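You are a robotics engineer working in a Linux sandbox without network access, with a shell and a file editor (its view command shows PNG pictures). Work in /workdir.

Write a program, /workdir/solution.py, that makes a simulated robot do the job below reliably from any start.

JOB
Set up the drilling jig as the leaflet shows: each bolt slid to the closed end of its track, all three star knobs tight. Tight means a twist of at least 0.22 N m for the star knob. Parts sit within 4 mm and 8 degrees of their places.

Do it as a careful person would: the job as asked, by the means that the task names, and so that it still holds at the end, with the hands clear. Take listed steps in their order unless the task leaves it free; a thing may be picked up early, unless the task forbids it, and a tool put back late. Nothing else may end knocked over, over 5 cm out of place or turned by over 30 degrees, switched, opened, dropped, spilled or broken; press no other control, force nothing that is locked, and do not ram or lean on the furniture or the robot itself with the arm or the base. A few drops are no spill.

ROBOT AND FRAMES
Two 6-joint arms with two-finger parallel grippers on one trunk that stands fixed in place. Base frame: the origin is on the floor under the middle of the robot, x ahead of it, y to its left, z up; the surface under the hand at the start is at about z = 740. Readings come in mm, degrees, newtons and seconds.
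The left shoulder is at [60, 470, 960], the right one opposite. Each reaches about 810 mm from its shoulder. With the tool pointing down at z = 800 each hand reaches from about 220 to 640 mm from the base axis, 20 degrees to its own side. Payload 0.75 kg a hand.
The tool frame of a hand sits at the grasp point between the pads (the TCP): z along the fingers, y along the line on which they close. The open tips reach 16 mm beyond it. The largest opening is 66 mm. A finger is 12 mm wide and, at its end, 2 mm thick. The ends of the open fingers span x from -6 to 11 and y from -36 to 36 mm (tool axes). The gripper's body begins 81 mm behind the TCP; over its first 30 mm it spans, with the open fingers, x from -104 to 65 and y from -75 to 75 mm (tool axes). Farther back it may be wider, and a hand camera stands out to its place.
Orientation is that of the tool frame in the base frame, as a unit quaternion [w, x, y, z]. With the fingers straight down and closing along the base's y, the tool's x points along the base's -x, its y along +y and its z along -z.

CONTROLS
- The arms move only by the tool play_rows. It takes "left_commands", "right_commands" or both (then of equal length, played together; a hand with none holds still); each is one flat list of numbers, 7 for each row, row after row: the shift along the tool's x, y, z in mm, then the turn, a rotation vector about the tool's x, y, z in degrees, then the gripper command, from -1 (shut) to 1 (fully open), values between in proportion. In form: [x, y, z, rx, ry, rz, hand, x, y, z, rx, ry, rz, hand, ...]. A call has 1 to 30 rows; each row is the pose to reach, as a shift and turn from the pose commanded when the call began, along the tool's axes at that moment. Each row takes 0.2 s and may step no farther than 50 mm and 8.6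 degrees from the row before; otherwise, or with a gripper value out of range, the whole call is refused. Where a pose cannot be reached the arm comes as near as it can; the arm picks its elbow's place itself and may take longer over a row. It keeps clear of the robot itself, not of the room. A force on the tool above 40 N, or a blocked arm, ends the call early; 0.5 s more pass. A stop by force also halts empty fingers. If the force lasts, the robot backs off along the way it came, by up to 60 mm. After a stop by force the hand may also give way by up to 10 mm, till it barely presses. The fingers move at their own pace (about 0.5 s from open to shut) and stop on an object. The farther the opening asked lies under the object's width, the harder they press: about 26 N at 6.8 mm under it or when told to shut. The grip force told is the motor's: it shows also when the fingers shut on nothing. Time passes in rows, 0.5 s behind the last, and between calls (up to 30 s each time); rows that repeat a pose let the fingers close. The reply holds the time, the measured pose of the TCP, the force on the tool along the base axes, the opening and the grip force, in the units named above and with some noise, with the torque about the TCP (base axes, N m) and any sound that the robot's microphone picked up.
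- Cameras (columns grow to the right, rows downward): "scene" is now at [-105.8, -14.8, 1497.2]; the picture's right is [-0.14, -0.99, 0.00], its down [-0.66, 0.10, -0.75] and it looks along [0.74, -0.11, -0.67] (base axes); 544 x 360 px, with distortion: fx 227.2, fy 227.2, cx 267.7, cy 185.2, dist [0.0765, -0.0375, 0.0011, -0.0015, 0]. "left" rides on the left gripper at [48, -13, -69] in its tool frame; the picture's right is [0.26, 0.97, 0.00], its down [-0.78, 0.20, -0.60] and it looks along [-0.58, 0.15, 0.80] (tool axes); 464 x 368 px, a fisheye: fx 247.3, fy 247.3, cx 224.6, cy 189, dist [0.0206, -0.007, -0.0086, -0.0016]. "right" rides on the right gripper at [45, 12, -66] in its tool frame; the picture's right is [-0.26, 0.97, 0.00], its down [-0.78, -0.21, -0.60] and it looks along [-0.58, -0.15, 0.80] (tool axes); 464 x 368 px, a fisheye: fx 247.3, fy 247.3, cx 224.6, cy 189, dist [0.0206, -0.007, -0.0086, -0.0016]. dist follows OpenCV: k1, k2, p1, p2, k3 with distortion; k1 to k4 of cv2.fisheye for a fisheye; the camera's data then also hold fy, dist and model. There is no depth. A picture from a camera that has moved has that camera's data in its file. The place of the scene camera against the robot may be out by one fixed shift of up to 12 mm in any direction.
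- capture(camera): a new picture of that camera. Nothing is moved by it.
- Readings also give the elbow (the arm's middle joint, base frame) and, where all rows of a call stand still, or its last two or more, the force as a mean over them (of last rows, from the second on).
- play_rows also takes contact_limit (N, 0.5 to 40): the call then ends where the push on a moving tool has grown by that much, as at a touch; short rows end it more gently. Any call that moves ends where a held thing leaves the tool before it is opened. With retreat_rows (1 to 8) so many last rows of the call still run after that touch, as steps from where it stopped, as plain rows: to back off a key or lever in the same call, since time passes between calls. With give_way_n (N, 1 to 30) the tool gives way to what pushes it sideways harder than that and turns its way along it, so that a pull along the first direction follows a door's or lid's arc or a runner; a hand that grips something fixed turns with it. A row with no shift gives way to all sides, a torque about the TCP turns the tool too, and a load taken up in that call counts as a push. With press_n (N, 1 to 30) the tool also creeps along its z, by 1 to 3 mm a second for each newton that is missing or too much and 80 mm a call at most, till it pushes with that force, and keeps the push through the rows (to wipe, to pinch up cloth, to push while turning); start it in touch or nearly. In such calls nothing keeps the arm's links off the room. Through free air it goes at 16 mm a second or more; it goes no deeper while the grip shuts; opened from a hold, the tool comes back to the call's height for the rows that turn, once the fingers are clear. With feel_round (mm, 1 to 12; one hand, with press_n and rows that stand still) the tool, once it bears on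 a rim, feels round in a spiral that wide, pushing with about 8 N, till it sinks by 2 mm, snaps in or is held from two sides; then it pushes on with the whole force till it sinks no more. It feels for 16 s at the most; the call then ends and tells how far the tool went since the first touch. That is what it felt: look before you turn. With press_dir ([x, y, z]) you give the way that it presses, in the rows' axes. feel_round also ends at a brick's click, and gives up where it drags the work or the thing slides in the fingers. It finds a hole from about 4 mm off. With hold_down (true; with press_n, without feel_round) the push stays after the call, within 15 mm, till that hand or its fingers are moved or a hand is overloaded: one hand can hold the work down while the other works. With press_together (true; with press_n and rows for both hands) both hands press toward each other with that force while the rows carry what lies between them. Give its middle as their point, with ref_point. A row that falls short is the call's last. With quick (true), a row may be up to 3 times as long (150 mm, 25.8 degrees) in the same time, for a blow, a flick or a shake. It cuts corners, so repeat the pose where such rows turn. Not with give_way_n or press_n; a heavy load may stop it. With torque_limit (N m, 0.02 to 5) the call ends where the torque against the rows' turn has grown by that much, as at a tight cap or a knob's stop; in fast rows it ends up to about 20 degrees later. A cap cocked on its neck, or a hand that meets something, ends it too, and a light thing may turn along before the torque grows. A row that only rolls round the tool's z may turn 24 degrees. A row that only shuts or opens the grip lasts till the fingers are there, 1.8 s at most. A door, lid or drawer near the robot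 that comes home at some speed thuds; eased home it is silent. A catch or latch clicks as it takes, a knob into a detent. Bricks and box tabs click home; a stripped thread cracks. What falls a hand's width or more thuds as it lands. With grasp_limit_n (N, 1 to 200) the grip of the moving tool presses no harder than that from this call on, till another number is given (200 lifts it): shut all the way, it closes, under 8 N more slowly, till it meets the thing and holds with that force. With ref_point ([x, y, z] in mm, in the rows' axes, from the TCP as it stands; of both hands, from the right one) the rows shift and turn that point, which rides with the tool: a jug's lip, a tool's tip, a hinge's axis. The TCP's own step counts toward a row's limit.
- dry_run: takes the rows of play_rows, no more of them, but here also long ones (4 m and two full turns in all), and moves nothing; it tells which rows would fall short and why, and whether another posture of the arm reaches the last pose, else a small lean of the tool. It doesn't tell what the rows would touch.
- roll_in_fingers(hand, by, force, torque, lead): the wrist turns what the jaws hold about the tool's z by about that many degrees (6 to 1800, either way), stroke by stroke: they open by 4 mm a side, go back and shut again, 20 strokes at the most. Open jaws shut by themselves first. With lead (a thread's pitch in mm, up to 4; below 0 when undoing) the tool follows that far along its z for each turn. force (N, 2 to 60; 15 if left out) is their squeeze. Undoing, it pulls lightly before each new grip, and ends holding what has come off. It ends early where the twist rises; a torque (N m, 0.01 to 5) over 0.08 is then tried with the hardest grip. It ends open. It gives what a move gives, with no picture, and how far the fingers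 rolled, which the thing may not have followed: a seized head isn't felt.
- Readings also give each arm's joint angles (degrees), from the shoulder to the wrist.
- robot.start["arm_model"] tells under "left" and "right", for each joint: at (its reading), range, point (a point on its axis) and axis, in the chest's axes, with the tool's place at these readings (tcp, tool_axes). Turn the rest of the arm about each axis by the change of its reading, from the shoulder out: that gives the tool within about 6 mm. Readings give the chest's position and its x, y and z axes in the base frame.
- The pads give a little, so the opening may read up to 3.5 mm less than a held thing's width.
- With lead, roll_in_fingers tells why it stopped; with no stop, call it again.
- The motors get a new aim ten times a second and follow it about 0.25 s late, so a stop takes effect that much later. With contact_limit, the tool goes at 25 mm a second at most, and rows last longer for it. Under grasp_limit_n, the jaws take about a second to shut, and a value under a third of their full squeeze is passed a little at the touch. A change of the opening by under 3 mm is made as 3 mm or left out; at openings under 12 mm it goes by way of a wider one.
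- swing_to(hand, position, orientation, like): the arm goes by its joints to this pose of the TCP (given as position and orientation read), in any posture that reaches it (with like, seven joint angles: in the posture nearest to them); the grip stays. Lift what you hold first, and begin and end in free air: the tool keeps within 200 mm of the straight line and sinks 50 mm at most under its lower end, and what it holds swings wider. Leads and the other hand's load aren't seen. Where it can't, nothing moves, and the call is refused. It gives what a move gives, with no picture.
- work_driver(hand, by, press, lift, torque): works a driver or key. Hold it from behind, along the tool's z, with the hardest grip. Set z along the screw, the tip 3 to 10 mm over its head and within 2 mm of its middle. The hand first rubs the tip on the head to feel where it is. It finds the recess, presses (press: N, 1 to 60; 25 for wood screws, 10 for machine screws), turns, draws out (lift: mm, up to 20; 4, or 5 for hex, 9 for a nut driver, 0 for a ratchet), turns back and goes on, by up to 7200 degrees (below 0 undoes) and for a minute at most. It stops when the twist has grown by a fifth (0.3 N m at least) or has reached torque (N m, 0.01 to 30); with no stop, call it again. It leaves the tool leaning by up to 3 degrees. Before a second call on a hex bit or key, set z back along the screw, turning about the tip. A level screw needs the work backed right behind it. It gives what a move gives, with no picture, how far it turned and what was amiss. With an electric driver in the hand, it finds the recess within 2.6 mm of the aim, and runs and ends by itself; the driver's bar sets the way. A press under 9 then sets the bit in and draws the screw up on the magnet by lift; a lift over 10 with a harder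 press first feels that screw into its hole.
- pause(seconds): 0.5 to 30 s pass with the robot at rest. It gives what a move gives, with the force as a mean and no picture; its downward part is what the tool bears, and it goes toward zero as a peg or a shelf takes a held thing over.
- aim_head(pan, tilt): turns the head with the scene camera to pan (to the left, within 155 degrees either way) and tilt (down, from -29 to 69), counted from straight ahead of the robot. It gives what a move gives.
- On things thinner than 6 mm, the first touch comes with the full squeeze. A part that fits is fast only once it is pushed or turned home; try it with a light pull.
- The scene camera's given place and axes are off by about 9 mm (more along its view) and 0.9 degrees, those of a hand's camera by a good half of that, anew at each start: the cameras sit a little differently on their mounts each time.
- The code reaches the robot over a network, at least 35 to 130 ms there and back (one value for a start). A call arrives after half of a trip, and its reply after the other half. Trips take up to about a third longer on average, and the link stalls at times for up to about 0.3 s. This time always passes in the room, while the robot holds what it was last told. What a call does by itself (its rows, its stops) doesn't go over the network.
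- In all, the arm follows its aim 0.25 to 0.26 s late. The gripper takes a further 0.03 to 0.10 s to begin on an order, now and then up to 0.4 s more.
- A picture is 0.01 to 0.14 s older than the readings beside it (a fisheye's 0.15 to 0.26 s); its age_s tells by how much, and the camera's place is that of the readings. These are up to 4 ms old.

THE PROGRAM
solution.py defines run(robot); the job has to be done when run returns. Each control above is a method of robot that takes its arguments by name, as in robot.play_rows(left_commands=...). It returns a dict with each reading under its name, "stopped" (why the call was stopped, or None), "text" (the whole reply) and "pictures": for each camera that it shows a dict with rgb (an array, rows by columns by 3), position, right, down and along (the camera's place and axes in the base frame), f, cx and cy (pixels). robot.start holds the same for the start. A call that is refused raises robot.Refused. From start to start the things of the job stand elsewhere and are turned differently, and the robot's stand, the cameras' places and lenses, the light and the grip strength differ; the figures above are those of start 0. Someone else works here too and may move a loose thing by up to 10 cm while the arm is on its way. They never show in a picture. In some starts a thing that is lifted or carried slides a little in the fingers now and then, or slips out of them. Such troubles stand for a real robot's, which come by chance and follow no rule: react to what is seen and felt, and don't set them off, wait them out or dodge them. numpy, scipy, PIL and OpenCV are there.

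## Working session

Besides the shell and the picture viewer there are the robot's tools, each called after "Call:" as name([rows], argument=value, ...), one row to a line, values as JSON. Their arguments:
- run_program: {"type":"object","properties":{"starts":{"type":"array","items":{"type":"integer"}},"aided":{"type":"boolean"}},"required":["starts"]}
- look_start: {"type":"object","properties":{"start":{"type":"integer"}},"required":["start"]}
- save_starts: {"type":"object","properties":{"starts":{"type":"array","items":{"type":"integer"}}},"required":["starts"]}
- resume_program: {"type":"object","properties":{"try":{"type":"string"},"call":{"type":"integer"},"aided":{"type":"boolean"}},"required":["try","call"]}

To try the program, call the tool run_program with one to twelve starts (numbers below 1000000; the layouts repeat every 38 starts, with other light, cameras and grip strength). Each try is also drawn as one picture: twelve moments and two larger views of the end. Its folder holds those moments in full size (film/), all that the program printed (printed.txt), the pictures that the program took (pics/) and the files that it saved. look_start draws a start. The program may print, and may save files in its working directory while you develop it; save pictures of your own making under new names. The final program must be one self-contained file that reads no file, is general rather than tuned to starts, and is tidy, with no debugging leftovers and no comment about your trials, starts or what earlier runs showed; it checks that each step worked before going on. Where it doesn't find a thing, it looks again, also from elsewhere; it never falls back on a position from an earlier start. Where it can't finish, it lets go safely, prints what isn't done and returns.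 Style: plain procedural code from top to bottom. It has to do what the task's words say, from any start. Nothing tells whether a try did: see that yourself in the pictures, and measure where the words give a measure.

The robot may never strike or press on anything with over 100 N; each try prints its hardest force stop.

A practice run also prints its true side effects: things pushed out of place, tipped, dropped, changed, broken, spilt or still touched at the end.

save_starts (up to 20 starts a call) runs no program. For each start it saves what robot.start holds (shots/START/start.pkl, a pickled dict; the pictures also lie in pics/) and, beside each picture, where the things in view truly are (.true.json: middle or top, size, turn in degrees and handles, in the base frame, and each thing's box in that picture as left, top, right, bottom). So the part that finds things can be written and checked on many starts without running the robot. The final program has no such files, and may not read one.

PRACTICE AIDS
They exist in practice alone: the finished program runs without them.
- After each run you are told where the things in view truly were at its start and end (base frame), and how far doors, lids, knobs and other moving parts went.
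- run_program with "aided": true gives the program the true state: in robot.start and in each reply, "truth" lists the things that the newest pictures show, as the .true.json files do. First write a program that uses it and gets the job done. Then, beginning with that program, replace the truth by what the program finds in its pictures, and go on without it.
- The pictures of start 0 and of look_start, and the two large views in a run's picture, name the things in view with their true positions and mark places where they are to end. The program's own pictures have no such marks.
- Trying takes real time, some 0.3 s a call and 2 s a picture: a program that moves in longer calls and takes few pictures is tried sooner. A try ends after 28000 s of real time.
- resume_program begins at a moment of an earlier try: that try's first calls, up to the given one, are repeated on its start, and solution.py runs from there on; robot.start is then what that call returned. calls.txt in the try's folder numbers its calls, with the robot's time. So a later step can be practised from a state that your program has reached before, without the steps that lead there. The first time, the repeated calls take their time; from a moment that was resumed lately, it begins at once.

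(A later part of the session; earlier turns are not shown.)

```bash
cd /workdir && ls && wc -l src/*.py && cat src/a_geometry.py src/b_models.py src/b_parts.py
```

```text
__pycache__
build.py
dev.py
devtail.py
edge.py
geo.py
kin.py
lib.py
mod.py
mont.py
off.py
pics
runs
shots
solution.py
src
start0
t1.py
t10.py
t11.py
t12.py
t13.py
t14.py
t15.py
t16.py
t17.py
t18.py
t2.py
t3.py
t4.py
t5.py
t6.py
t7.py
t8.py
t9.py
tab.py
tmp
x1.py
x2.py
  143 src/a_geometry.py
  175 src/b_models.py
   84 src/b_parts.py
  203 src/c_vision.py
  140 src/d_motion.py
  108 src/e_calibration.py
  186 src/f_survey.py
  132 src/g_plan.py
  194 src/h_handling.py
   55 src/i_base.py
   26 src/k_steps.py
   21 src/y_begin.py
 1467 total
"""Set up the drilling jig: insert, two bolts, fence, two knobs, third bolt, stop, third knob.

Lengths are in mm and angles in degrees. A pose is a 4 x 4 matrix in the room's frame.
"""
import cv2
import numpy as np
from numpy.linalg import inv, norm
from scipy.optimize import least_squares
from scipy.spatial import ConvexHull
from scipy.spatial.transform import Rotation

TABLE = 740.0
SIDES = {'left': 1, 'right': -1}
UP = np.array([0.0, 0.0, 1.0])
DOWN = np.diag([-1.0, 1.0, -1.0, 1.0])


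class Trouble(Exception):
    """A step did not go as planned."""


# ---------------------------------------------------------------- poses

def shift(x=0.0, y=0.0, z=0.0):
    pose = np.eye(4)
    pose[:3, 3] = x, y, z
    return pose


def turn(axis, degrees):
    i, j = {'x': (1, 2), 'y': (2, 0), 'z': (0, 1)}[axis]
    pose = np.eye(4)
    pose[i, i] = pose[j, j] = np.cos(np.radians(degrees))
    pose[j, i] = np.sin(np.radians(degrees))
    pose[i, j] = -pose[j, i]
    return pose


def nudge(step):
    """The pose given by a shift and a rotation vector."""
    pose = shift(*step[:3])
    pose[:3, :3] = cv2.Rodrigues(np.radians(np.asarray(step[3:], float)))[0]
    return pose


def gap(start, end):
    """Shift and rotation vector from one pose to another, along the first one's axes."""
    step = inv(start) @ end
    return np.r_[step[:3, 3], Rotation.from_matrix(step[:3, :3]).as_rotvec(degrees=True)]


def between(start, end, count):
    """Evenly spaced poses along the straight way, without the first."""
    step = gap(start, end)
    return [start @ nudge(step * k / count) for k in range(1, count + 1)]


def apply(pose, points):
    return np.asarray(points, float) @ np.swapaxes(pose[..., :3, :3], -1, -2) + pose[..., None, :3, 3]


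def spot(pose, x=0.0, y=0.0, z=0.0):
    return pose[..., :3, :] @ np.array([x, y, z, 1.0])


def unit(vectors):
    return vectors / (norm(vectors, axis=-1, keepdims=True) + 1e-9)


def heading(pose):
    return np.degrees(np.arctan2(pose[..., 1, 0], pose[..., 0, 0]))


def tilt(pose):
    return np.degrees(np.arccos(np.clip(pose[..., 2, 2], -1, 1)))


def wrap(angle, period=360.0):
    return (angle + period / 2) % period - period / 2


def flat(x, y, yaw, z=TABLE):
    return shift(x, y, z) @ turn('z', yaw)


def lattice(*axes):
    return np.stack(np.meshgrid(*axes, indexing='ij'), -1).reshape(-1, len(axes)).astype(float)


def span(half, step):
    return np.arange(-half, half + step / 2, step)


# ---------------------------------------------------------------- arm kinematics

ELBOW_OFFSET, UPPER_ARM, FOREARM, HAND = 60.0, 300.0, 300.0, 199.75
JOINT_LOW = np.array([-120, -60, 25, -150, 14, -168])
JOINT_HIGH = np.array([120, 68, 150, 150, 116, 168])


def shoulder(side):
    return np.array([60.0, 470.0 * SIDES[side], 960.0])


def forward(side, q):
    """The tool's pose at six joint angles."""
    return (shift(*shoulder(side)) @ turn('z', q[0]) @ turn('y', q[1]) @ shift(ELBOW_OFFSET, 0, UPPER_ARM)
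            @ turn('y', q[2]) @ shift(z=FOREARM) @ turn('z', q[3]) @ turn('y', q[4]) @ turn('z', q[5])
            @ shift(z=HAND))


def inverse(side, poses):
    """The joint angles for one tool pose or a stack of them; out of reach the elbow comes out straight."""
    x, y, z = np.moveaxis(spot(poses, z=-HAND) - shoulder(side), -1, 0)
    upper, out = np.hypot(ELBOW_OFFSET, UPPER_ARM), np.hypot(x, y)
    far, slope, swing = np.hypot(out, z), np.arctan2(out, z), np.arctan2(y, x)
    lift = slope - np.arccos(np.clip((upper ** 2 + far ** 2 - FOREARM ** 2) / (2 * upper * far), -1, 1))
    lift -= np.arctan2(ELBOW_OFFSET, UPPER_ARM)
    pitch = slope + np.arccos(np.clip((FOREARM ** 2 + far ** 2 - upper ** 2) / (2 * FOREARM * far), -1, 1))
    cs, ss, cp, sp = np.cos(swing), np.sin(swing), np.cos(pitch), np.sin(pitch)
    axes = np.array([[cs * cp, ss * cp, -sp], [-ss, cs, 0 * cs], [cs * sp, ss * sp, cp]])
    wrist = np.einsum('ik...,...kj->ij...', axes, poses[..., :3, :3])
    return np.degrees(np.stack([swing, lift, pitch - lift, np.arctan2(wrist[1, 2], wrist[0, 2]),
                                np.arccos(np.clip(wrist[2, 2], -1, 1)), np.arctan2(wrist[2, 1], -wrist[2, 0])], -1))


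def true_pose(side, errors, q):
    """The tool's pose once six joint offsets and a shift of the shoulder are allowed for."""
    return shift(*errors[6:]) @ forward(side, q + errors[:6])


def joints_for(arm, poses):
    return inverse(arm['side'], shift(*-arm['errors'][6:]) @ poses) - arm['errors'][:6]


def strain(arm, poses):
    """How awkward tool poses are for an arm: 0 is easy, infinite is out of reach."""
    q = joints_for(arm, poses)
    margin = np.minimum(q - JOINT_LOW, JOINT_HIGH - q)
    cost = (np.maximum(1 - margin / [10, 6, 20, 70, 20, 40], 0) ** 2).sum(-1)
    return np.where((margin > 0).all(-1), cost, np.inf)


# ---------------------------------------------------------------- shapes
# A shape is a set of points on edges. Each has the edge's direction, the side on which the colour
# named by its tint lies, and the normals of the two faces that meet there (zero for a plain line).
# Convex bodies tell what is hidden and where there is no room.

BRIGHT, DARK, ANY = (1, 0, 0), (-1, 0, 0), (0, 0, 0)
WOOD, YELLOW, SLATE, PAPER, RED = (0.5, 1.2, 0), (0.15, 1.5, 0), (-0.4, -1, 0), (0.5, -1, 0), (0, 0, 1.2)


def line(start, end, inward, tint, count, faces=((0, 0, 0), (0, 0, 0))):
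    start, end = np.array(start, float), np.array(end, float)
    return [np.r_[start + (end - start) * (k + 0.5) / count, (end - start) / count, inward, tint, np.ravel(faces)]
            for k in range(count)]


def circle(radius, count=24, x=0.0, y=0.0):
    angles = np.arange(count) * 2 * np.pi / count
    return np.c_[x + radius * np.cos(angles), y + radius * np.sin(angles)]


def rectangle(x0, x1, y0, y1):
    return np.array([[x0, y0], [x1, y0], [x1, y1], [x0, y1]], float)


def outward(outline):
    sides = np.roll(outline, -1, 0) - outline
    return unit(np.c_[sides[:, 1], -sides[:, 0], np.zeros(len(outline))])


def ring(outline, z, tint):
    """A painted outline, counter-clockwise, with the tint inside."""
    return [row for a, b, normal in zip(outline, np.roll(outline, -1, 0), outward(outline))
            for row in line([*a, z], [*b, z], -normal, tint, int(np.ceil(norm(b - a) / 3)))]


def prism(outline, z0, z1, tint, spacing, rims=(-1, 1)):
    """The edges of a counter-clockwise outline drawn out along z; rims names the ends that show."""
    rows, normals = [], outward(outline)
    for k, (a, b) in enumerate(zip(outline, np.roll(outline, -1, 0))):
        for end in rims:
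            z, faces = z1 if end > 0 else z0, np.array([normals[k], end * UP])
            rows += line([*a, z], [*b, z], -faces.sum(0), tint, int(np.ceil(norm(b - a) / spacing)), faces)
        faces = normals[[k - 1, k]]
        rows += line([*a, z0], [*a, z1], -faces.sum(0), tint, int(np.ceil((z1 - z0) / spacing)), faces)
    return rows


def stack(outline, *heights):
    return np.concatenate([np.c_[outline, np.full(len(outline), z)] for z in heights])


def box(x0, x1, y0, y1, z0, z1):
    return stack(rectangle(x0, x1, y0, y1), z0, z1)


def convex(points, tint, spacing):
    """The edges of the convex body around some points."""
    hull, rows = ConvexHull(points), []
    for k, (corners, neighbours) in enumerate(zip(hull.simplices, hull.neighbors)):
        for opposite, other in enumerate(neighbours):
            faces = hull.equations[[k, other], :3]
            if other > k and faces[0] @ faces[1] < 0.9999:
                a, b = points[np.delete(corners, opposite)]
                rows += line(a, b, -faces.sum(0), tint, int(np.ceil(norm(b - a) / spacing)), faces)
    return rows


def shape(rows, bodies=(), creases=0.0, frame=np.eye(4)):
    rows = np.array(rows).reshape(-1, 6, 3)
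    turned, bodies = rows @ frame[:3, :3].T, [apply(frame, body) for body in bodies]
    return {'at': turned[:, 0] + frame[:3, 3], 'along': turned[:, 1], 'inward': unit(turned[:, 2]),
            'tint': rows[:, 3], 'faces': turned[:, 4:], 'creases': creases, 'bodies': bodies,
            'solids': [np.unique(ConvexHull(body).equations.round(5) + 0.0, axis=0) for body in bodies]}


BASE_TOP, TRACK_X, TRACK_END, TRACK_DEPTH = 26.0, 100.0, 78.0, 8.0
POCKET, POCKET_HALF, POCKET_DEPTH = (19.7, -42.3), 25.4, 10.3
FENCE_TOP, FLANGE_TOP, FENCE_TRACK, FENCE_END, FENCE_HOLE = 32.0, 18.0, -25.2, -50.0, 20.6
BOLT_LENGTH, KNOB_HEIGHT, STOP_PLATE, INSERT_THICK, BOARD_TOP = 40.0, 37.0, 18.0, 10.3, 9.0


def base_shape():
    """The plywood base: x along its length, y toward the closed ends of the tracks."""
    (px, py), half, notch, gate, top = POCKET, POCKET_HALF, 44.8, 13.9, BASE_TOP
    rows = line([-150, 100, top], [150, 100, top], [0, -1, 0], BRIGHT, 75)
    for a, b in ((-150, -112), (-88, 88), (112, 150)):
        rows += line([a, -100, top], [b, -100, top], [0, 1, 0], BRIGHT, (b - a) // 4)
    for s in (-1, 1):
        rows += line([s * 150, -100, top], [s * 150, 100, top], [-s, 0, 0], BRIGHT, 50)
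        rows += line([s * TRACK_X - 4.3, TRACK_END, top], [s * TRACK_X + 4.3, TRACK_END, top], [0, 1, 0], BRIGHT, 4)
        rows += line([px - half, py + s * half, top], [px + half, py + s * half, top], [0, s, 0], BRIGHT, 16)
        rows += line([px + s * notch, py - gate, top], [px + s * notch, py + gate, top], [s, 0, 0], BRIGHT, 10)
        for k in (-1, 1):
            x = k * TRACK_X
            rows += line([x + s * 9.5, -98, top], [x + s * 9.5, TRACK_END, top], [s, 0, 0], YELLOW, 45)
            rows += line([x + s * 4.3, -90, top], [x + s * 4.3, TRACK_END, top], [s, 0, 0], ANY, 30)
            corner = [px + s * half, py + k * gate, top]
            rows += line(corner, [px + s * half, py + k * half, top], [s, 0, 0], BRIGHT, 4)
            rows += line(corner, [px + s * notch, py + k * gate, top], [0, k, 0], BRIGHT, 6)
    return shape(rows, [box(-150, 150, -100, 100, 0, top)])


def fence_shape():
    """The fence: x toward the open end of its track, y toward the flange."""
    front, wall, back, top, low = -40.5, -10.0, 40.5, FENCE_TOP, FLANGE_TOP
    rows = line([-150, front, top], [150, front, top], [0, 1, 0], BRIGHT, 75)
    rows += line([-150, wall, top], [150, wall, top], [0, -1, 0], BRIGHT, 75)
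    rows += line([-150, wall, low], [150, wall, low], [0, 1, 0], BRIGHT, 75)
    rows += line([-150, back, low], [150, back, low], [0, -1, 0], BRIGHT, 75)
    rows += line([-150, front, top], [-150, wall, top], [1, 0, 0], BRIGHT, 10)
    rows += line([FENCE_END, FENCE_TRACK - 4.3, top], [FENCE_END, FENCE_TRACK + 4.3, top], [-1, 0, 0], BRIGHT, 4)
    for s in (-1, 1):
        rows += line([s * 150, wall, low], [s * 150, back, low], [-s, 0, 0], BRIGHT, 15)
        rows += line([150, FENCE_TRACK + s * 9.5, top], [150, FENCE_TRACK + s * 15.2, top], [-1, 0, 0], BRIGHT, 3)
        rows += line([FENCE_END, FENCE_TRACK + s * 9.5, top], [148, FENCE_TRACK + s * 9.5, top], [0, s, 0], WOOD, 50)
        rows += line([FENCE_END, FENCE_TRACK + s * 4.3, top], [140, FENCE_TRACK + s * 4.3, top], [0, s, 0], ANY, 30)
        rows += ring(circle(4.7, 16, s * TRACK_X, FENCE_HOLE), low, DARK)
    return shape(rows, [box(-150, 150, wall - 1, back, 0, low), box(-150, 150, front, wall, 0, top)])


def bolt_shape():
    """A bolt that stands on its head, which is longest along y."""
    head = np.r_[box(-6, 6, -7, 7, 0, 4.6), box(-3.5, 3.5, -11, 11, 0.6, 3.6)]
    shank = np.r_[stack(circle(4, 16), 3.6, BOLT_LENGTH - 1.2), stack(circle(2.8, 16), BOLT_LENGTH)]
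    return shape(convex(head, ANY, 1.5) + convex(shank, ANY, 1.5), [head, shank], 0.3)


def knob_shape():
    """A star knob on its hub, with a lobe along x."""
    star = circle(1, 60) * (17.15 + 2.7 * np.cos(np.arange(60) * np.pi / 5))[:, None]
    hub, neck = circle(9.8, 20), 22.2
    rows = prism(star, neck, KNOB_HEIGHT, DARK, 2.5) + prism(hub, 0, neck, DARK, 2.5, (-1,))
    rows += ring(circle(7.3), KNOB_HEIGHT, BRIGHT)
    lobes = [star[np.r_[k - 3:k + 4, k - 33:k - 26]] for k in (0, 10, 20)]
    bodies = [stack(outline, neck, KNOB_HEIGHT) for outline in lobes + [star[5::10]]]
    return shape(rows, [stack(hub, 0, neck + 1)] + bodies, 0.15)


def stop_shape():
    """The stop, from the middle of its hole's lower end; its leg hangs down on the -y side."""
    profile = np.array([[16, 0], [16, STOP_PLATE], [-29.3, STOP_PLATE], [-29.3, -30], [-15.4, -30], [-15.4, 0]])
    frame = turn('z', 90) @ turn('x', 90)
    rows = prism(profile, -18, 18, RED, 2.5)
    for z in (0, STOP_PLATE):
        rows += [np.r_[np.reshape(row[:9], (3, 3)).dot(frame[:3, :3]).ravel(), row[9:]] for row in ring(circle(4.6, 16), z, DARK)]
    return shape(rows, [box(-29.3, 16, 0, STOP_PLATE, -18, 18), box(-29.3, -15.4, -30, STOP_PLATE, -18, 18)], 0.3, frame)


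def insert_shape():
    body = box(-25, 25, -25, 25, 0, INSERT_THICK)
    return shape(convex(body, ANY, 2.5), [body], 0.6)


def board_shape(half_x, half_y, *blocks):
    body = box(-half_x, half_x, -half_y, half_y, 0, BOARD_TOP)
    return shape(convex(body, SLATE, 5), [body, *blocks])


def leaflet_shape():
    sheet = np.array([[-210, -96, 2], [210, -96, 2], [210, 38, 265], [-210, 38, 265]])
    rows = [row for a, b in zip(sheet, np.roll(sheet, -1, 0)) for row in line(a, b, sheet.mean(0) - (a + b) / 2, PAPER, 60)]
    return dict(shape(rows), bodies=[box(-220, 220, z / 2 - 125, 100, 0, z) for z in range(30, 300, 40)])


def finger_shape(width, frame):
    """The outline of the two fingers near their tips, in the given frame."""
    rows = []
    for s in (-1, 1):
        y = s * width / 2
        rows += line([-1, y + s * 0.13, 14.7], [-24.6, y + s * 6.65, -50.7], [1, 0, 0], DARK, 30)
        rows += line([0.5, y, 16], [8.5, y, 16], [0, 0, -1], DARK, 8)
        rows += line([9.7, y + s * 1.57, 15], [15.8, y + s * 15.2, -15.7], [-1, 0, -1], DARK, 20)
    return shape(rows, frame=frame)


# ---------------------------------------------------------------- the gripper and the parts

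FULL_WIDTH, PAD_X = 66.0, 3.5
BASE = base_shape()
FIXTURES = {'knob board': board_shape(70, 110), 'fence board': board_shape(100, 155, box(26, 78, 52, 86, 0, 43)),
            'leaflet': leaflet_shape()}


def gripper_outline():
    """Points on the outside of the shut gripper: x, y, z, the way it opens, and how coarse the points are there."""
    sections = ((16, -1.5, 9, 2.5), (11, -3, 10, 4.5), (6, -5, 11, 7), (0, -7, 12.5, 10), (-8, -9, 14, 13),
                (-18, -12, 16, 18), (-30, -17, 20, 30), (-42, -22, 24, 40))
    fingers = [(x, s * y, z, s, z < 0) for z, back, front, thick in sections for x in (back, (back + front) / 2, front)
               for y in (0, thick) for s in (-1, 1) if y or x != (back + front) / 2]
    body = np.r_[lattice([35, 58], [-28, 0, 28], [-56]), lattice([-100, -60, -20, 20, 60], span(70, 35), [-76])]
    return np.r_[np.array(fingers, float), np.c_[body, np.zeros(len(body)), np.full(len(body), 2)]]


GRIPPER = gripper_outline()


def gripper_points(width):
    return GRIPPER[:, :3] + np.multiply.outer(width, np.outer(GRIPPER[:, 3], [0, 0.5, 0]))


def pinches(point, azimuths, pitches, depth, width, cost=0.0):
    """Grips on a point of a part, which lies between the fingers at that depth along the tool's z.

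    A grip with a cost serves only to move or turn the part, not to fit it.
    """
    return [(shift(*point) @ turn('z', azimuth) @ turn('y', pitch) @ DOWN @ shift(-PAD_X, 0, -depth), width, cost)
            for azimuth in azimuths for pitch in pitches]


def kind_of(model, symmetry, rests, grips):
    """All about one kind of part.

    A rest is a way to lie, the turn after which that looks the same again, and the cost of laying the part so.
    """
    corners = np.concatenate(model['bodies'])
    middle = (corners.min(0) + corners.max(0)) / 2
    rests = [(shift(*-spot(way, *middle)[:2], -apply(way, corners)[:, 2].min()) @ way, period, cost)
             for way, period, cost in rests]
    poses, widths, costs = map(np.array, zip(*grips))
    return dict(model, corners=corners, middle=middle, rests=rests, grips=poses, widths=widths, costs=costs,
                twins=np.array([turn('z', angle) for angle in range(0, 360, symmetry)]))


def both_ways(*angles):
    return [sign * angle for angle in angles for sign in (-1, 1)]


UPRIGHT = np.eye(4)
KINDS = {
    'insert': kind_of(insert_shape(), 90, [(UPRIGHT, 90, 0)],
                      pinches((0, 0, 7), [0], span(30, 10), 12, 50)
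                      + pinches((0, 0, 7), [0], both_ways(38, 46), 13, 50, 0.3)),
    'bolt': kind_of(bolt_shape(), 180, [(UPRIGHT, 180, 0), (turn('y', 93.5), 360, 1), (turn('x', 101), 360, 3)],
                    pinches((0, 0, 28), range(0, 180, 15), span(36, 12), 7, 8)
                    + pinches((0, 0, 24), (0, 90), both_ways(42, 48, 55, 62, 75, 90, 110, 128), 13, 8, 0.3)),
    'fence': kind_of(fence_shape(), 360, [(UPRIGHT, 360, 0)],
                     pinches((0, FENCE_TRACK, 27), (0, 180), span(30, 10), 9, 30.5)),
    'knob': kind_of(knob_shape(), 60, [(UPRIGHT, 60, 0), (turn('x', 180), 60, 0.5), (turn('x', 90), 360, 0.5),
                                       (turn('x', 70), 360, 1), (turn('y', 68), 360, 9)],
                    [(shift(z=35) @ DOWN, 33, 0)]
                    + pinches((0, 0, 29), [0], both_ways(15, 25, 35, 42, 49, 70, 90), 9, 33, 0.2)
                    + pinches((0, 0, 29), [30], both_ways(25, 35, 45), 9, 39.7, 1)
                    + pinches((0, 0, 11), (0, 30), both_ways(90, 115, 125, 133, 140, 160, 180), 10, 19.6, 0.3)),
    'stop': kind_of(stop_shape(), 360, [(turn('x', -44), 360, 0), (turn('x', 90), 360, 0.5), (turn('y', 90), 360, 0.5),
                                        (turn('y', -90), 360, 0.5), (turn('x', 180), 360, 1)],
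                    pinches((0, -17, 9), (90, 270), range(-180, 180, 9), 9, 36)
                    + pinches((0, -6.6, 9), (0, 180), range(-180, 180, 10), 10, 45.3))}


def centre(part):
    return spot(part['pose'], *KINDS[part['kind']]['middle'])


def resting(kind, step):
    """Every way in which a part can lie at the origin, turned in steps, and the cost of each."""
    ways = [(turn('z', yaw) @ way, cost) for way, period, cost in KINDS[kind]['rests'] for yaw in range(0, period, step)]
    return tuple(map(np.array, zip(*ways)))
```

```bash
cd /workdir && cat src/c_vision.py src/d_motion.py
```

```text
# ---------------------------------------------------------------- pictures and fitting

CHANNELS = np.array([[1 / 3, 1 / 3, 1 / 3], [0.5, 0.5, -1], [1, -1, 0]], np.float32)


def given_place(picture):
    """The camera's pose as the robot reports it."""
    pose = shift(*picture['position'])
    u, _, v = np.linalg.svd(np.array([picture['right'], picture['down'], picture['along']]).T)
    pose[:3, :3] = u @ v
    return pose


def project(view, points):
    """Pixels of points given in the camera's frame."""
    x, y, z = np.moveaxis(points, -1, 0)
    k = [float(c) for c in view['dist']]
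    if view['model'] == 'fisheye':
        r = np.sqrt(x * x + y * y) + 1e-6
        angle = np.minimum(np.arctan2(r, z), 1.35)
        a2 = angle * angle
        scale = angle * (1 + a2 * (k[0] + a2 * (k[1] + a2 * (k[2] + a2 * k[3])))) / r
        u, v = x * scale, y * scale
    else:
        a, b = x / z, y / z
        r2 = np.minimum(a * a + b * b, 3)
        scale = 1 + r2 * (k[0] + r2 * (k[1] + r2 * k[4]))
        u = a * scale + 2 * k[2] * a * b + k[3] * (r2 + 2 * a * a)
        v = b * scale + k[2] * (r2 + 2 * b * b) + 2 * k[3] * a * b
    return np.stack([view['f'] * u + view['cx'], view['fy'] * v + view['cy']], -1)


def pixels(view, points):
    return project(view, apply(inv(view['eye']), points))


def sample(image, uv):
    return cv2.remap(image, np.ascontiguousarray(uv, np.float32), None, cv2.INTER_LINEAR)


def develop(picture, eye):
    """A view: the picture with its camera's pose, its brightness, yellow and red, and their slopes."""
    view = {key: picture[key] for key in ('rgb', 'f', 'fy', 'cx', 'cy', 'dist', 'model')}
    image = cv2.GaussianBlur(picture['rgb'].astype(np.float32), (0, 0), 0.7)
    level = 8 * (cv2.GaussianBlur(image, (0, 0), 3) + 25)
    view['slopes'] = [cv2.Sobel(image, cv2.CV_32F, a, 1 - a) / level @ CHANNELS.T for a in (1, 0)]
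    view['tone'] = np.log(image + 25) @ CHANNELS.T
    view['eye'] = eye
    view['free'] = np.zeros(image.shape[:2], np.float32)
    view['free'][2:-2, 2:-2] = 1
    if view['model'] == 'fisheye':
        v, u = np.indices(image.shape[:2])
        view['free'][np.hypot(u - view['cx'], v - view['cy']) > 248] = 0
    return view


def mask_fingers(view, mount, width):
    outline = np.array([[-45, 12, -100], [-26, 6, -50], [-2, -0.6, 16.8], [10.5, -0.6, 16.8], [17, 14, -15],
                        [24, 45, -42], [40, 130, -70], [-45, 130, -100]], float)
    dense = np.concatenate([np.linspace(a, b, 12) for a, b in zip(outline, np.roll(outline, -1, 0))])
    for s in (-1, 1):
        uv = project(view, apply(inv(mount), (dense + [0, width / 2, 0]) * [1, s, 1]))
        cv2.fillPoly(view['free'], [np.round(uv).astype(np.int32)], 0)


def blocked(points, rays, length, solids):
    """Whether the rays from the points run through one of the solids within that length."""
    hit = np.zeros(len(points), bool)
    for planes in solids:
        rate = rays @ planes[:, :3].T
        reach = -(points @ planes[:, :3].T + planes[:, 3] + 0.25) / np.where(np.abs(rate) < 1e-9, 1e-9, rate)
        enter = np.where(rate <= -1e-9, reach, 0).max(1)
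        hit |= np.maximum(enter, 0) < np.minimum(np.where(rate > -1e-9, reach, 1e9).min(1), length)
    return hit


def showing(view, model, pose, screens=()):
    """The edge points of a shape that a camera can see: place, direction across, tint and length."""
    eye = spot(inv(pose) @ view['eye'])
    facing = np.einsum('mfk,mk->mf', model['faces'], eye - model['at'])
    crease = (facing > 0).all(1)
    sharp = (model['faces'][:, 0] * model['faces'][:, 1]).sum(1) < 0.5
    keep = np.nonzero(~(facing < 0).all(1) & (~crease | sharp))[0]
    at, crease, plain = model['at'][keep], crease[keep], ~model['faces'][keep].any((1, 2))
    far = norm(eye - at, axis=1)
    rays = (eye - at) / far[:, None]
    crease |= ~plain & blocked(at, -rays, 1e3, model['solids'])
    across = np.cross(model['along'][keep], rays)
    length = norm(across, axis=1) * view['f'] / far
    across = unit(across) * np.where((across * model['inward'][keep]).sum(1) < 0, -1, 1)[:, None]
    weight = np.minimum(length / 4, 1.5) * np.where(crease, model['creases'], 1)
    seen = (weight > 0) & ~blocked(at, rays, far, model['solids'] + [planes @ pose for planes in screens])
    return at[seen], across[seen], (model['tint'][keep] * ~crease[:, None])[seen], weight[seen]


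def trace(view, uv, normals, tints, reach):
    """For each point, how far along its normal the likeliest edge lies, and how clear that edge is."""
    steps = span(np.ceil(2 * reach) / 2 + 0.5, 0.5)
    probes = uv[:, None] + steps[:, None] * normals[:, None]
    du, dv = (sample(slope, probes) for slope in view['slopes'])
    nu, nv = normals[:, 0, None, None], normals[:, 1, None, None]
    over, along, signed = du * nu + dv * nv, dv * nu - du * nv, tints.any(1)[:, None]
    rise = np.where(signed, (over * tints[:, None]).sum(2), norm(over, axis=2))
    skew = np.where(signed, np.abs((along * tints[:, None]).sum(2)), norm(along, axis=2))
    strength = np.maximum(rise - 1.2 * skew, 0) * (sample(view['free'], probes) > 0.5)
    peak = (rise[:, 1:-1] >= rise[:, :-2]) & (rise[:, 1:-1] > rise[:, 2:])
    merit = peak * (strength / (strength + 0.06))[:, 1:-1] * np.exp(-(steps[1:-1] / reach) ** 2)
    row, k = np.arange(len(uv)), merit.argmax(1) + 1
    a, b, c = rise[row, k - 1], rise[row, k], rise[row, k + 1]
    offset = steps[k] + 0.5 * np.clip(0.5 * (a - c) / np.minimum(a - 2 * b + c, -1e-9), -0.5, 0.5)
    found = (strength[row, k] * (merit.max(1) > 0)) ** 2
    return offset, found / (found + 0.025 ** 2)


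def refine(views, model, pose, spread, reaches=(8, 5, 3, 2, 2), expected=None, screens=()):
    """Fit a shape to the edges in some views.

    The pose is believed to lie within spread (mm and degrees along its own axes) of the expected one.
    The result holds the pose, the fit's information and the share of the edges that was found, on the
    whole and in the worst parts of the outline.
    """
    expected = pose if expected is None else expected
    prior = np.diag(1 / np.square(spread)) if np.ndim(spread) == 1 else spread
    for reach in reaches:
        rows = [np.zeros((0, 10))]
        for view in views:
            at, across, tints, weight = showing(view, model, pose, screens)
            camera = inv(view['eye']) @ pose
            uv = project(view, apply(camera, at))
            free = sample(view['free'], uv[None])[0] > 0.9 if len(at) else []
            if not np.any(free):
                continue
            at, across, tints, weight, uv = at[free], across[free], tints[free], weight[free], uv[free]
            rates = np.stack([project(view, apply(camera, at + 0.05 * e)) - uv for e in np.eye(3)], 1) / 0.05
            sight = unit(at - spot(inv(camera)))
            tangent = unit(np.einsum('mk,mku->mu', np.cross(across, sight), rates))
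            normals = tangent[:, ::-1] * [1, -1]
            pull = np.einsum('mku,mu->mk', rates, normals)
            sign = np.sign((pull * across).sum(1))[:, None]
            offset, clear = trace(view, uv, normals * sign, tints, reach)
            bearing = np.arctan2(*(uv - uv.mean(0)).T)
            rows.append(np.c_[pull * sign, np.radians(np.cross(at, pull * sign)), offset, clear, weight, bearing])
        rows = np.concatenate(rows)
        slope, (offset, clear, weight, bearing) = rows[:, :6], rows[:, 6:].T
        step, home = np.zeros(6), gap(pose, expected)
        for scale in np.geomspace(reach / 2, max(0.35, reach / 8), 6):
            trust = weight * clear / (1 + ((slope @ step - offset) / scale) ** 2) / max(scale, 0.5) ** 2 / 8
            information = slope.T @ (slope * trust[:, None])
            step = np.linalg.solve(information + prior, slope.T @ (trust * offset) + prior @ home)
        pose = pose @ nudge(step)
    found, order = weight * clear * np.exp(-(slope @ step - offset) ** 2), np.argsort(bearing)
    sector = (7.999 * np.cumsum(weight[order]) / (weight.sum() + 1e-9)).astype(int)
    shares = np.sort(np.bincount(sector, found[order], 8)) * 8 / (weight.sum() + 2)
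    return {'pose': pose, 'match': shares.mean(), 'all round': shares[:3].mean(), 'information': information}


def belief(pose, point, spread, frame=np.eye(4)):
    """How firmly a pose is believed, from the spread of one of its points and of its attitude along a frame's axes."""
    axes, lever = frame[:3, :3].T @ pose[:3, :3], np.radians(np.cross(np.eye(3), point)).T
    rates = np.block([[axes, axes @ lever], [np.zeros((3, 3)), axes]]) / np.array(spread, float)[:, None]
    return rates.T @ rates


def sweep(views, model, poses, shifts, width, count, screens=()):
    """Score each pose at each shift by the contrast across its edges; return the best few that differ."""
    scores = np.zeros((len(poses), len(shifts)))
    for score, pose in zip(scores, poses):
        seen = np.zeros(len(shifts))
        total = 0.0
        for view in views:
            at, across, tints, weight = showing(view, model, pose, screens)
            if not len(at):
                continue
            chosen = np.searchsorted(np.cumsum(weight), (np.arange(48) + 0.5) / 48 * weight.sum())
            at, across, tints = at[chosen], across[chosen], tints[chosen].astype(np.float32)
            camera = inv(view['eye'])
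            probes = apply(camera @ pose, np.r_[at + width * across, at - width * across]).astype(np.float32)
            uv = project(view, probes + (shifts @ camera[:3, :3].T).astype(np.float32)[:, None])
            tone, free = sample(view['tone'], uv), sample(view['free'], uv)
            step, free = tone[:, :48] - tone[:, 48:], free[:, :48] * free[:, 48:]
            rise = np.where(tints.any(1), np.einsum('smk,mk->sm', step, tints),
                            np.sqrt(np.einsum('smk,smk->sm', step, step)) - 0.04)
            score += (free * rise / (np.abs(rise) + 0.12)).sum(1)
            seen += free.sum(1)
            total += 48
        score /= np.maximum(seen, 0.5 * total + 1)
    best, origins = [], np.array([pose[:3, 3] for pose in poses])[:, None] + shifts
    turns = np.array([pose[:3, :3].ravel() for pose in poses])
    for _ in range(count):
        p, s = np.unravel_index(scores.argmax(), scores.shape)
        best.append((scores[p, s], shift(*shifts[s]) @ poses[p]))
        alike = norm(turns - turns[p], axis=1) < 0.6
        scores[alike[:, None] & (norm(origins - origins[p, s], axis=2) < 3 * width)] = -1
    return best


def search(views, model, poses, shifts, width, spread, count=4, reaches=(10, 6, 4, 3, 2, 2), screens=()):
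    """The best fit of a shape that starts from one of many coarse guesses."""
    fits = [refine(views, model, pose, spread, reaches, screens=screens)
            for _, pose in sweep(views, model, poses, shifts, width, count, screens)]
    return max(fits, key=lambda fit: fit['match'])


# ---------------------------------------------------------------- moving an arm

FRICTION = np.array([0.27, 0.65, 0.45, 0.12, 0.1, 0.2])


def read_pose(reply, side):
    w, x, y, z = reply[side + '_orientation']
    pose = shift(*reply[side + '_position'])
    pose[:3, :3] = Rotation.from_quat([x, y, z, w]).as_matrix()
    return pose


def new_arm(robot, side):
    pose = read_pose(robot.start, side)
    q = inverse(side, pose)
    return {'robot': robot, 'side': side, 'errors': np.zeros(9), 'command': pose, 'q': q, 'aim': q,
            'way': np.zeros(6), 'sag': np.zeros(6), 'friction': FRICTION.copy(), 'opening': FULL_WIDTH,
            'width': robot.start[side + '_width'], 'reply': robot.start, 'load': None, 'mount': None,
            'given_mount': inv(pose) @ given_place(robot.start['pictures'][side])}


def tool(arm):
    return true_pose(arm['side'], arm['errors'], arm['q'])


def note(arm, reply):
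    arm['reply'], arm['width'] = reply, reply[arm['side'] + '_width']
    arm['q'] = inverse(arm['side'], read_pose(reply, arm['side']))


def resume(arm):
    """After the robot has moved the arm by itself, take the command to be where the arm now is."""
    arm['aim'], arm['way'] = arm['q'], np.zeros(6)
    arm['command'] = forward(arm['side'], arm['q'] + arm['sag'])


def drive(arm, path, free=True, pace=(45.0, 8.0), rest=0, **options):
    """Play a path of joint angles, leading each joint by what its sag and friction will hold back.

    In free air the lag that remains at the end corrects the estimates of both.
    """
    side, before, old_way = arm['side'], arm['q'], arm['way']
    poses = [arm['command']]
    for q in path:
        arm['way'] = np.where(np.abs(q - arm['aim']) > 0.01, np.sign(q - arm['aim']), arm['way'])
        arm['aim'] = q
        pose = forward(side, q + arm['sag'] + arm['way'] * arm['friction'])
        step = gap(poses[-1], pose)
        poses += between(poses[-1], pose, 1 + int(max(norm(step[:3]) / pace[0], norm(step[3:]) / pace[1])))
    poses = poses[1:] + poses[-1:] * rest
    for first in range(0, len(poses), 30):
        rows = [[*gap(arm['command'], pose), 2 * arm['opening'] / FULL_WIDTH - 1] for pose in poses[first:first + 30]]
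        reply = arm['robot'].play_rows(**{side + '_commands': [float(v) for v in np.ravel(rows)]}, **options)
        arm['command'] = poses[first:first + 30][-1]
        note(arm, reply)
        if reply['stopped']:
            resume(arm)
            raise Trouble(f"the {side} arm was stopped ({reply['stopped']})")
    if free:
        late = np.clip(arm['aim'] - arm['q'], -2, 2)
        turned_back = (arm['way'] * old_way < 0) & (norm((arm['q'] - before)[:3]) < 4)
        share = 0.35 * turned_back * np.clip(late, -0.5, 0.5)
        arm['friction'] = np.clip(arm['friction'] + share * arm['way'], 0.5 * FRICTION, 1.7 * FRICTION)
        arm['sag'] = arm['sag'] + late - share
        arm['aim'] = arm['q']


def glide(arm, goal, step=15.0, start=None, **options):
    """Move the tool along a straight line."""
    start = true_pose(arm['side'], arm['errors'], arm['aim']) if start is None else start
    way = gap(start, goal)
    path = between(start, goal, 1 + int(max(norm(way[:3]) / step, norm(way[3:]) / 6)))
    drive(arm, joints_for(arm, np.array(path)), **options)


def settle(arm, goal, point=(0, 0, 0), within=(0.7, 1.5), tries=6):
    """Bring a point that rides with the tool to where the goal pose has it, sideways and in height."""
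    for _ in range(tries):
        now = tool(arm)
        miss, askew = spot(goal, *point) - spot(now, *point), norm(gap(now, goal)[3:])
        if norm(miss[:2]) < within[0] and abs(miss[2]) < within[1] and askew < 0.4 + within[0]:
            break
        q = joints_for(arm, goal)
        drive(arm, [np.where(np.abs(q - arm['q']) > [0.02, 0.03, 0.05, 0.25, 0.2, 0.25], q, arm['q'])])


def reachable(arm, pose):
    """The pose, drawn in toward the shoulder if the wrist could not get that far."""
    wrist = spot(pose, z=-HAND) - shoulder(arm['side']) - arm['errors'][6:]
    excess = norm(wrist[:2]) - np.sqrt(598.0 ** 2 - wrist[2] ** 2)
    return shift(*-max(excess, 0) * unit(wrist[:2])) @ pose


def sweep_of(arm, start, goal):
    """The tool's poses when the joints turn evenly from one pose to another."""
    first, last = joints_for(arm, np.array([start, goal]))
    count = 2 + int(max(np.abs(last - first).max() / 7, norm(spot(goal) - spot(start)) / 30))
    return np.array([true_pose(arm['side'], arm['errors'], q) for q in np.linspace(first, last, count + 1)])


def travel(arm, goal, height, **options):
    """Go up to a height, over to the goal by the joints, and down to it."""
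    start = tool(arm)
    ends = [reachable(arm, shift(z=max(height - pose[2, 3], 0)) @ pose) for pose in (start, goal)]
    path = between(start, ends[0], 1 + int(norm(spot(ends[0]) - spot(start)) / 20))
    way = sweep_of(arm, *ends)
    for pose, level in zip(way[1:], np.linspace(ends[0][2, 3], ends[1][2, 3], len(way))[1:]):
        path.append(reachable(arm, shift(z=max(level - pose[2, 3], 0)) @ pose))
    path += between(ends[1], goal, 1 + int(norm(spot(ends[1]) - spot(goal)) / 20))
    path = joints_for(arm, np.array(path))
    path[:, 3:] = np.clip(path[:, 3:], JOINT_LOW[3:] - 4, JOINT_HIGH[3:] + 4)
    drive(arm, path, **options)


def set_fingers(arm, opening, **options):
    if opening == arm['opening'] and abs(arm['width'] - opening) < 2:
        return
    arm['opening'] = float(opening)
    row = [0.0] * 6 + [2 * arm['opening'] / FULL_WIDTH - 1]
    note(arm, arm['robot'].play_rows(**{arm['side'] + '_commands': row}, **options))


def park(arm):
    home = shift(330, 470 * SIDES[arm['side']], 960) @ DOWN
    if norm(spot(tool(arm)) - spot(home)) > 40:
        travel(arm, home, 930)


def snap(arm):
    """A view from the hand's camera."""
    side = arm['side']
    picture = arm['robot'].capture(camera=side)['pictures'][side]
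    arm['q'] = inverse(side, given_place(picture) @ inv(arm['given_mount']))
    view = develop(picture, None if arm['mount'] is None else tool(arm) @ arm['mount'])
    view['q'], view['tool'] = arm['q'], tool(arm)
    if arm['mount'] is not None:
        mask_fingers(view, arm['mount'], arm['width'])
    return view
```

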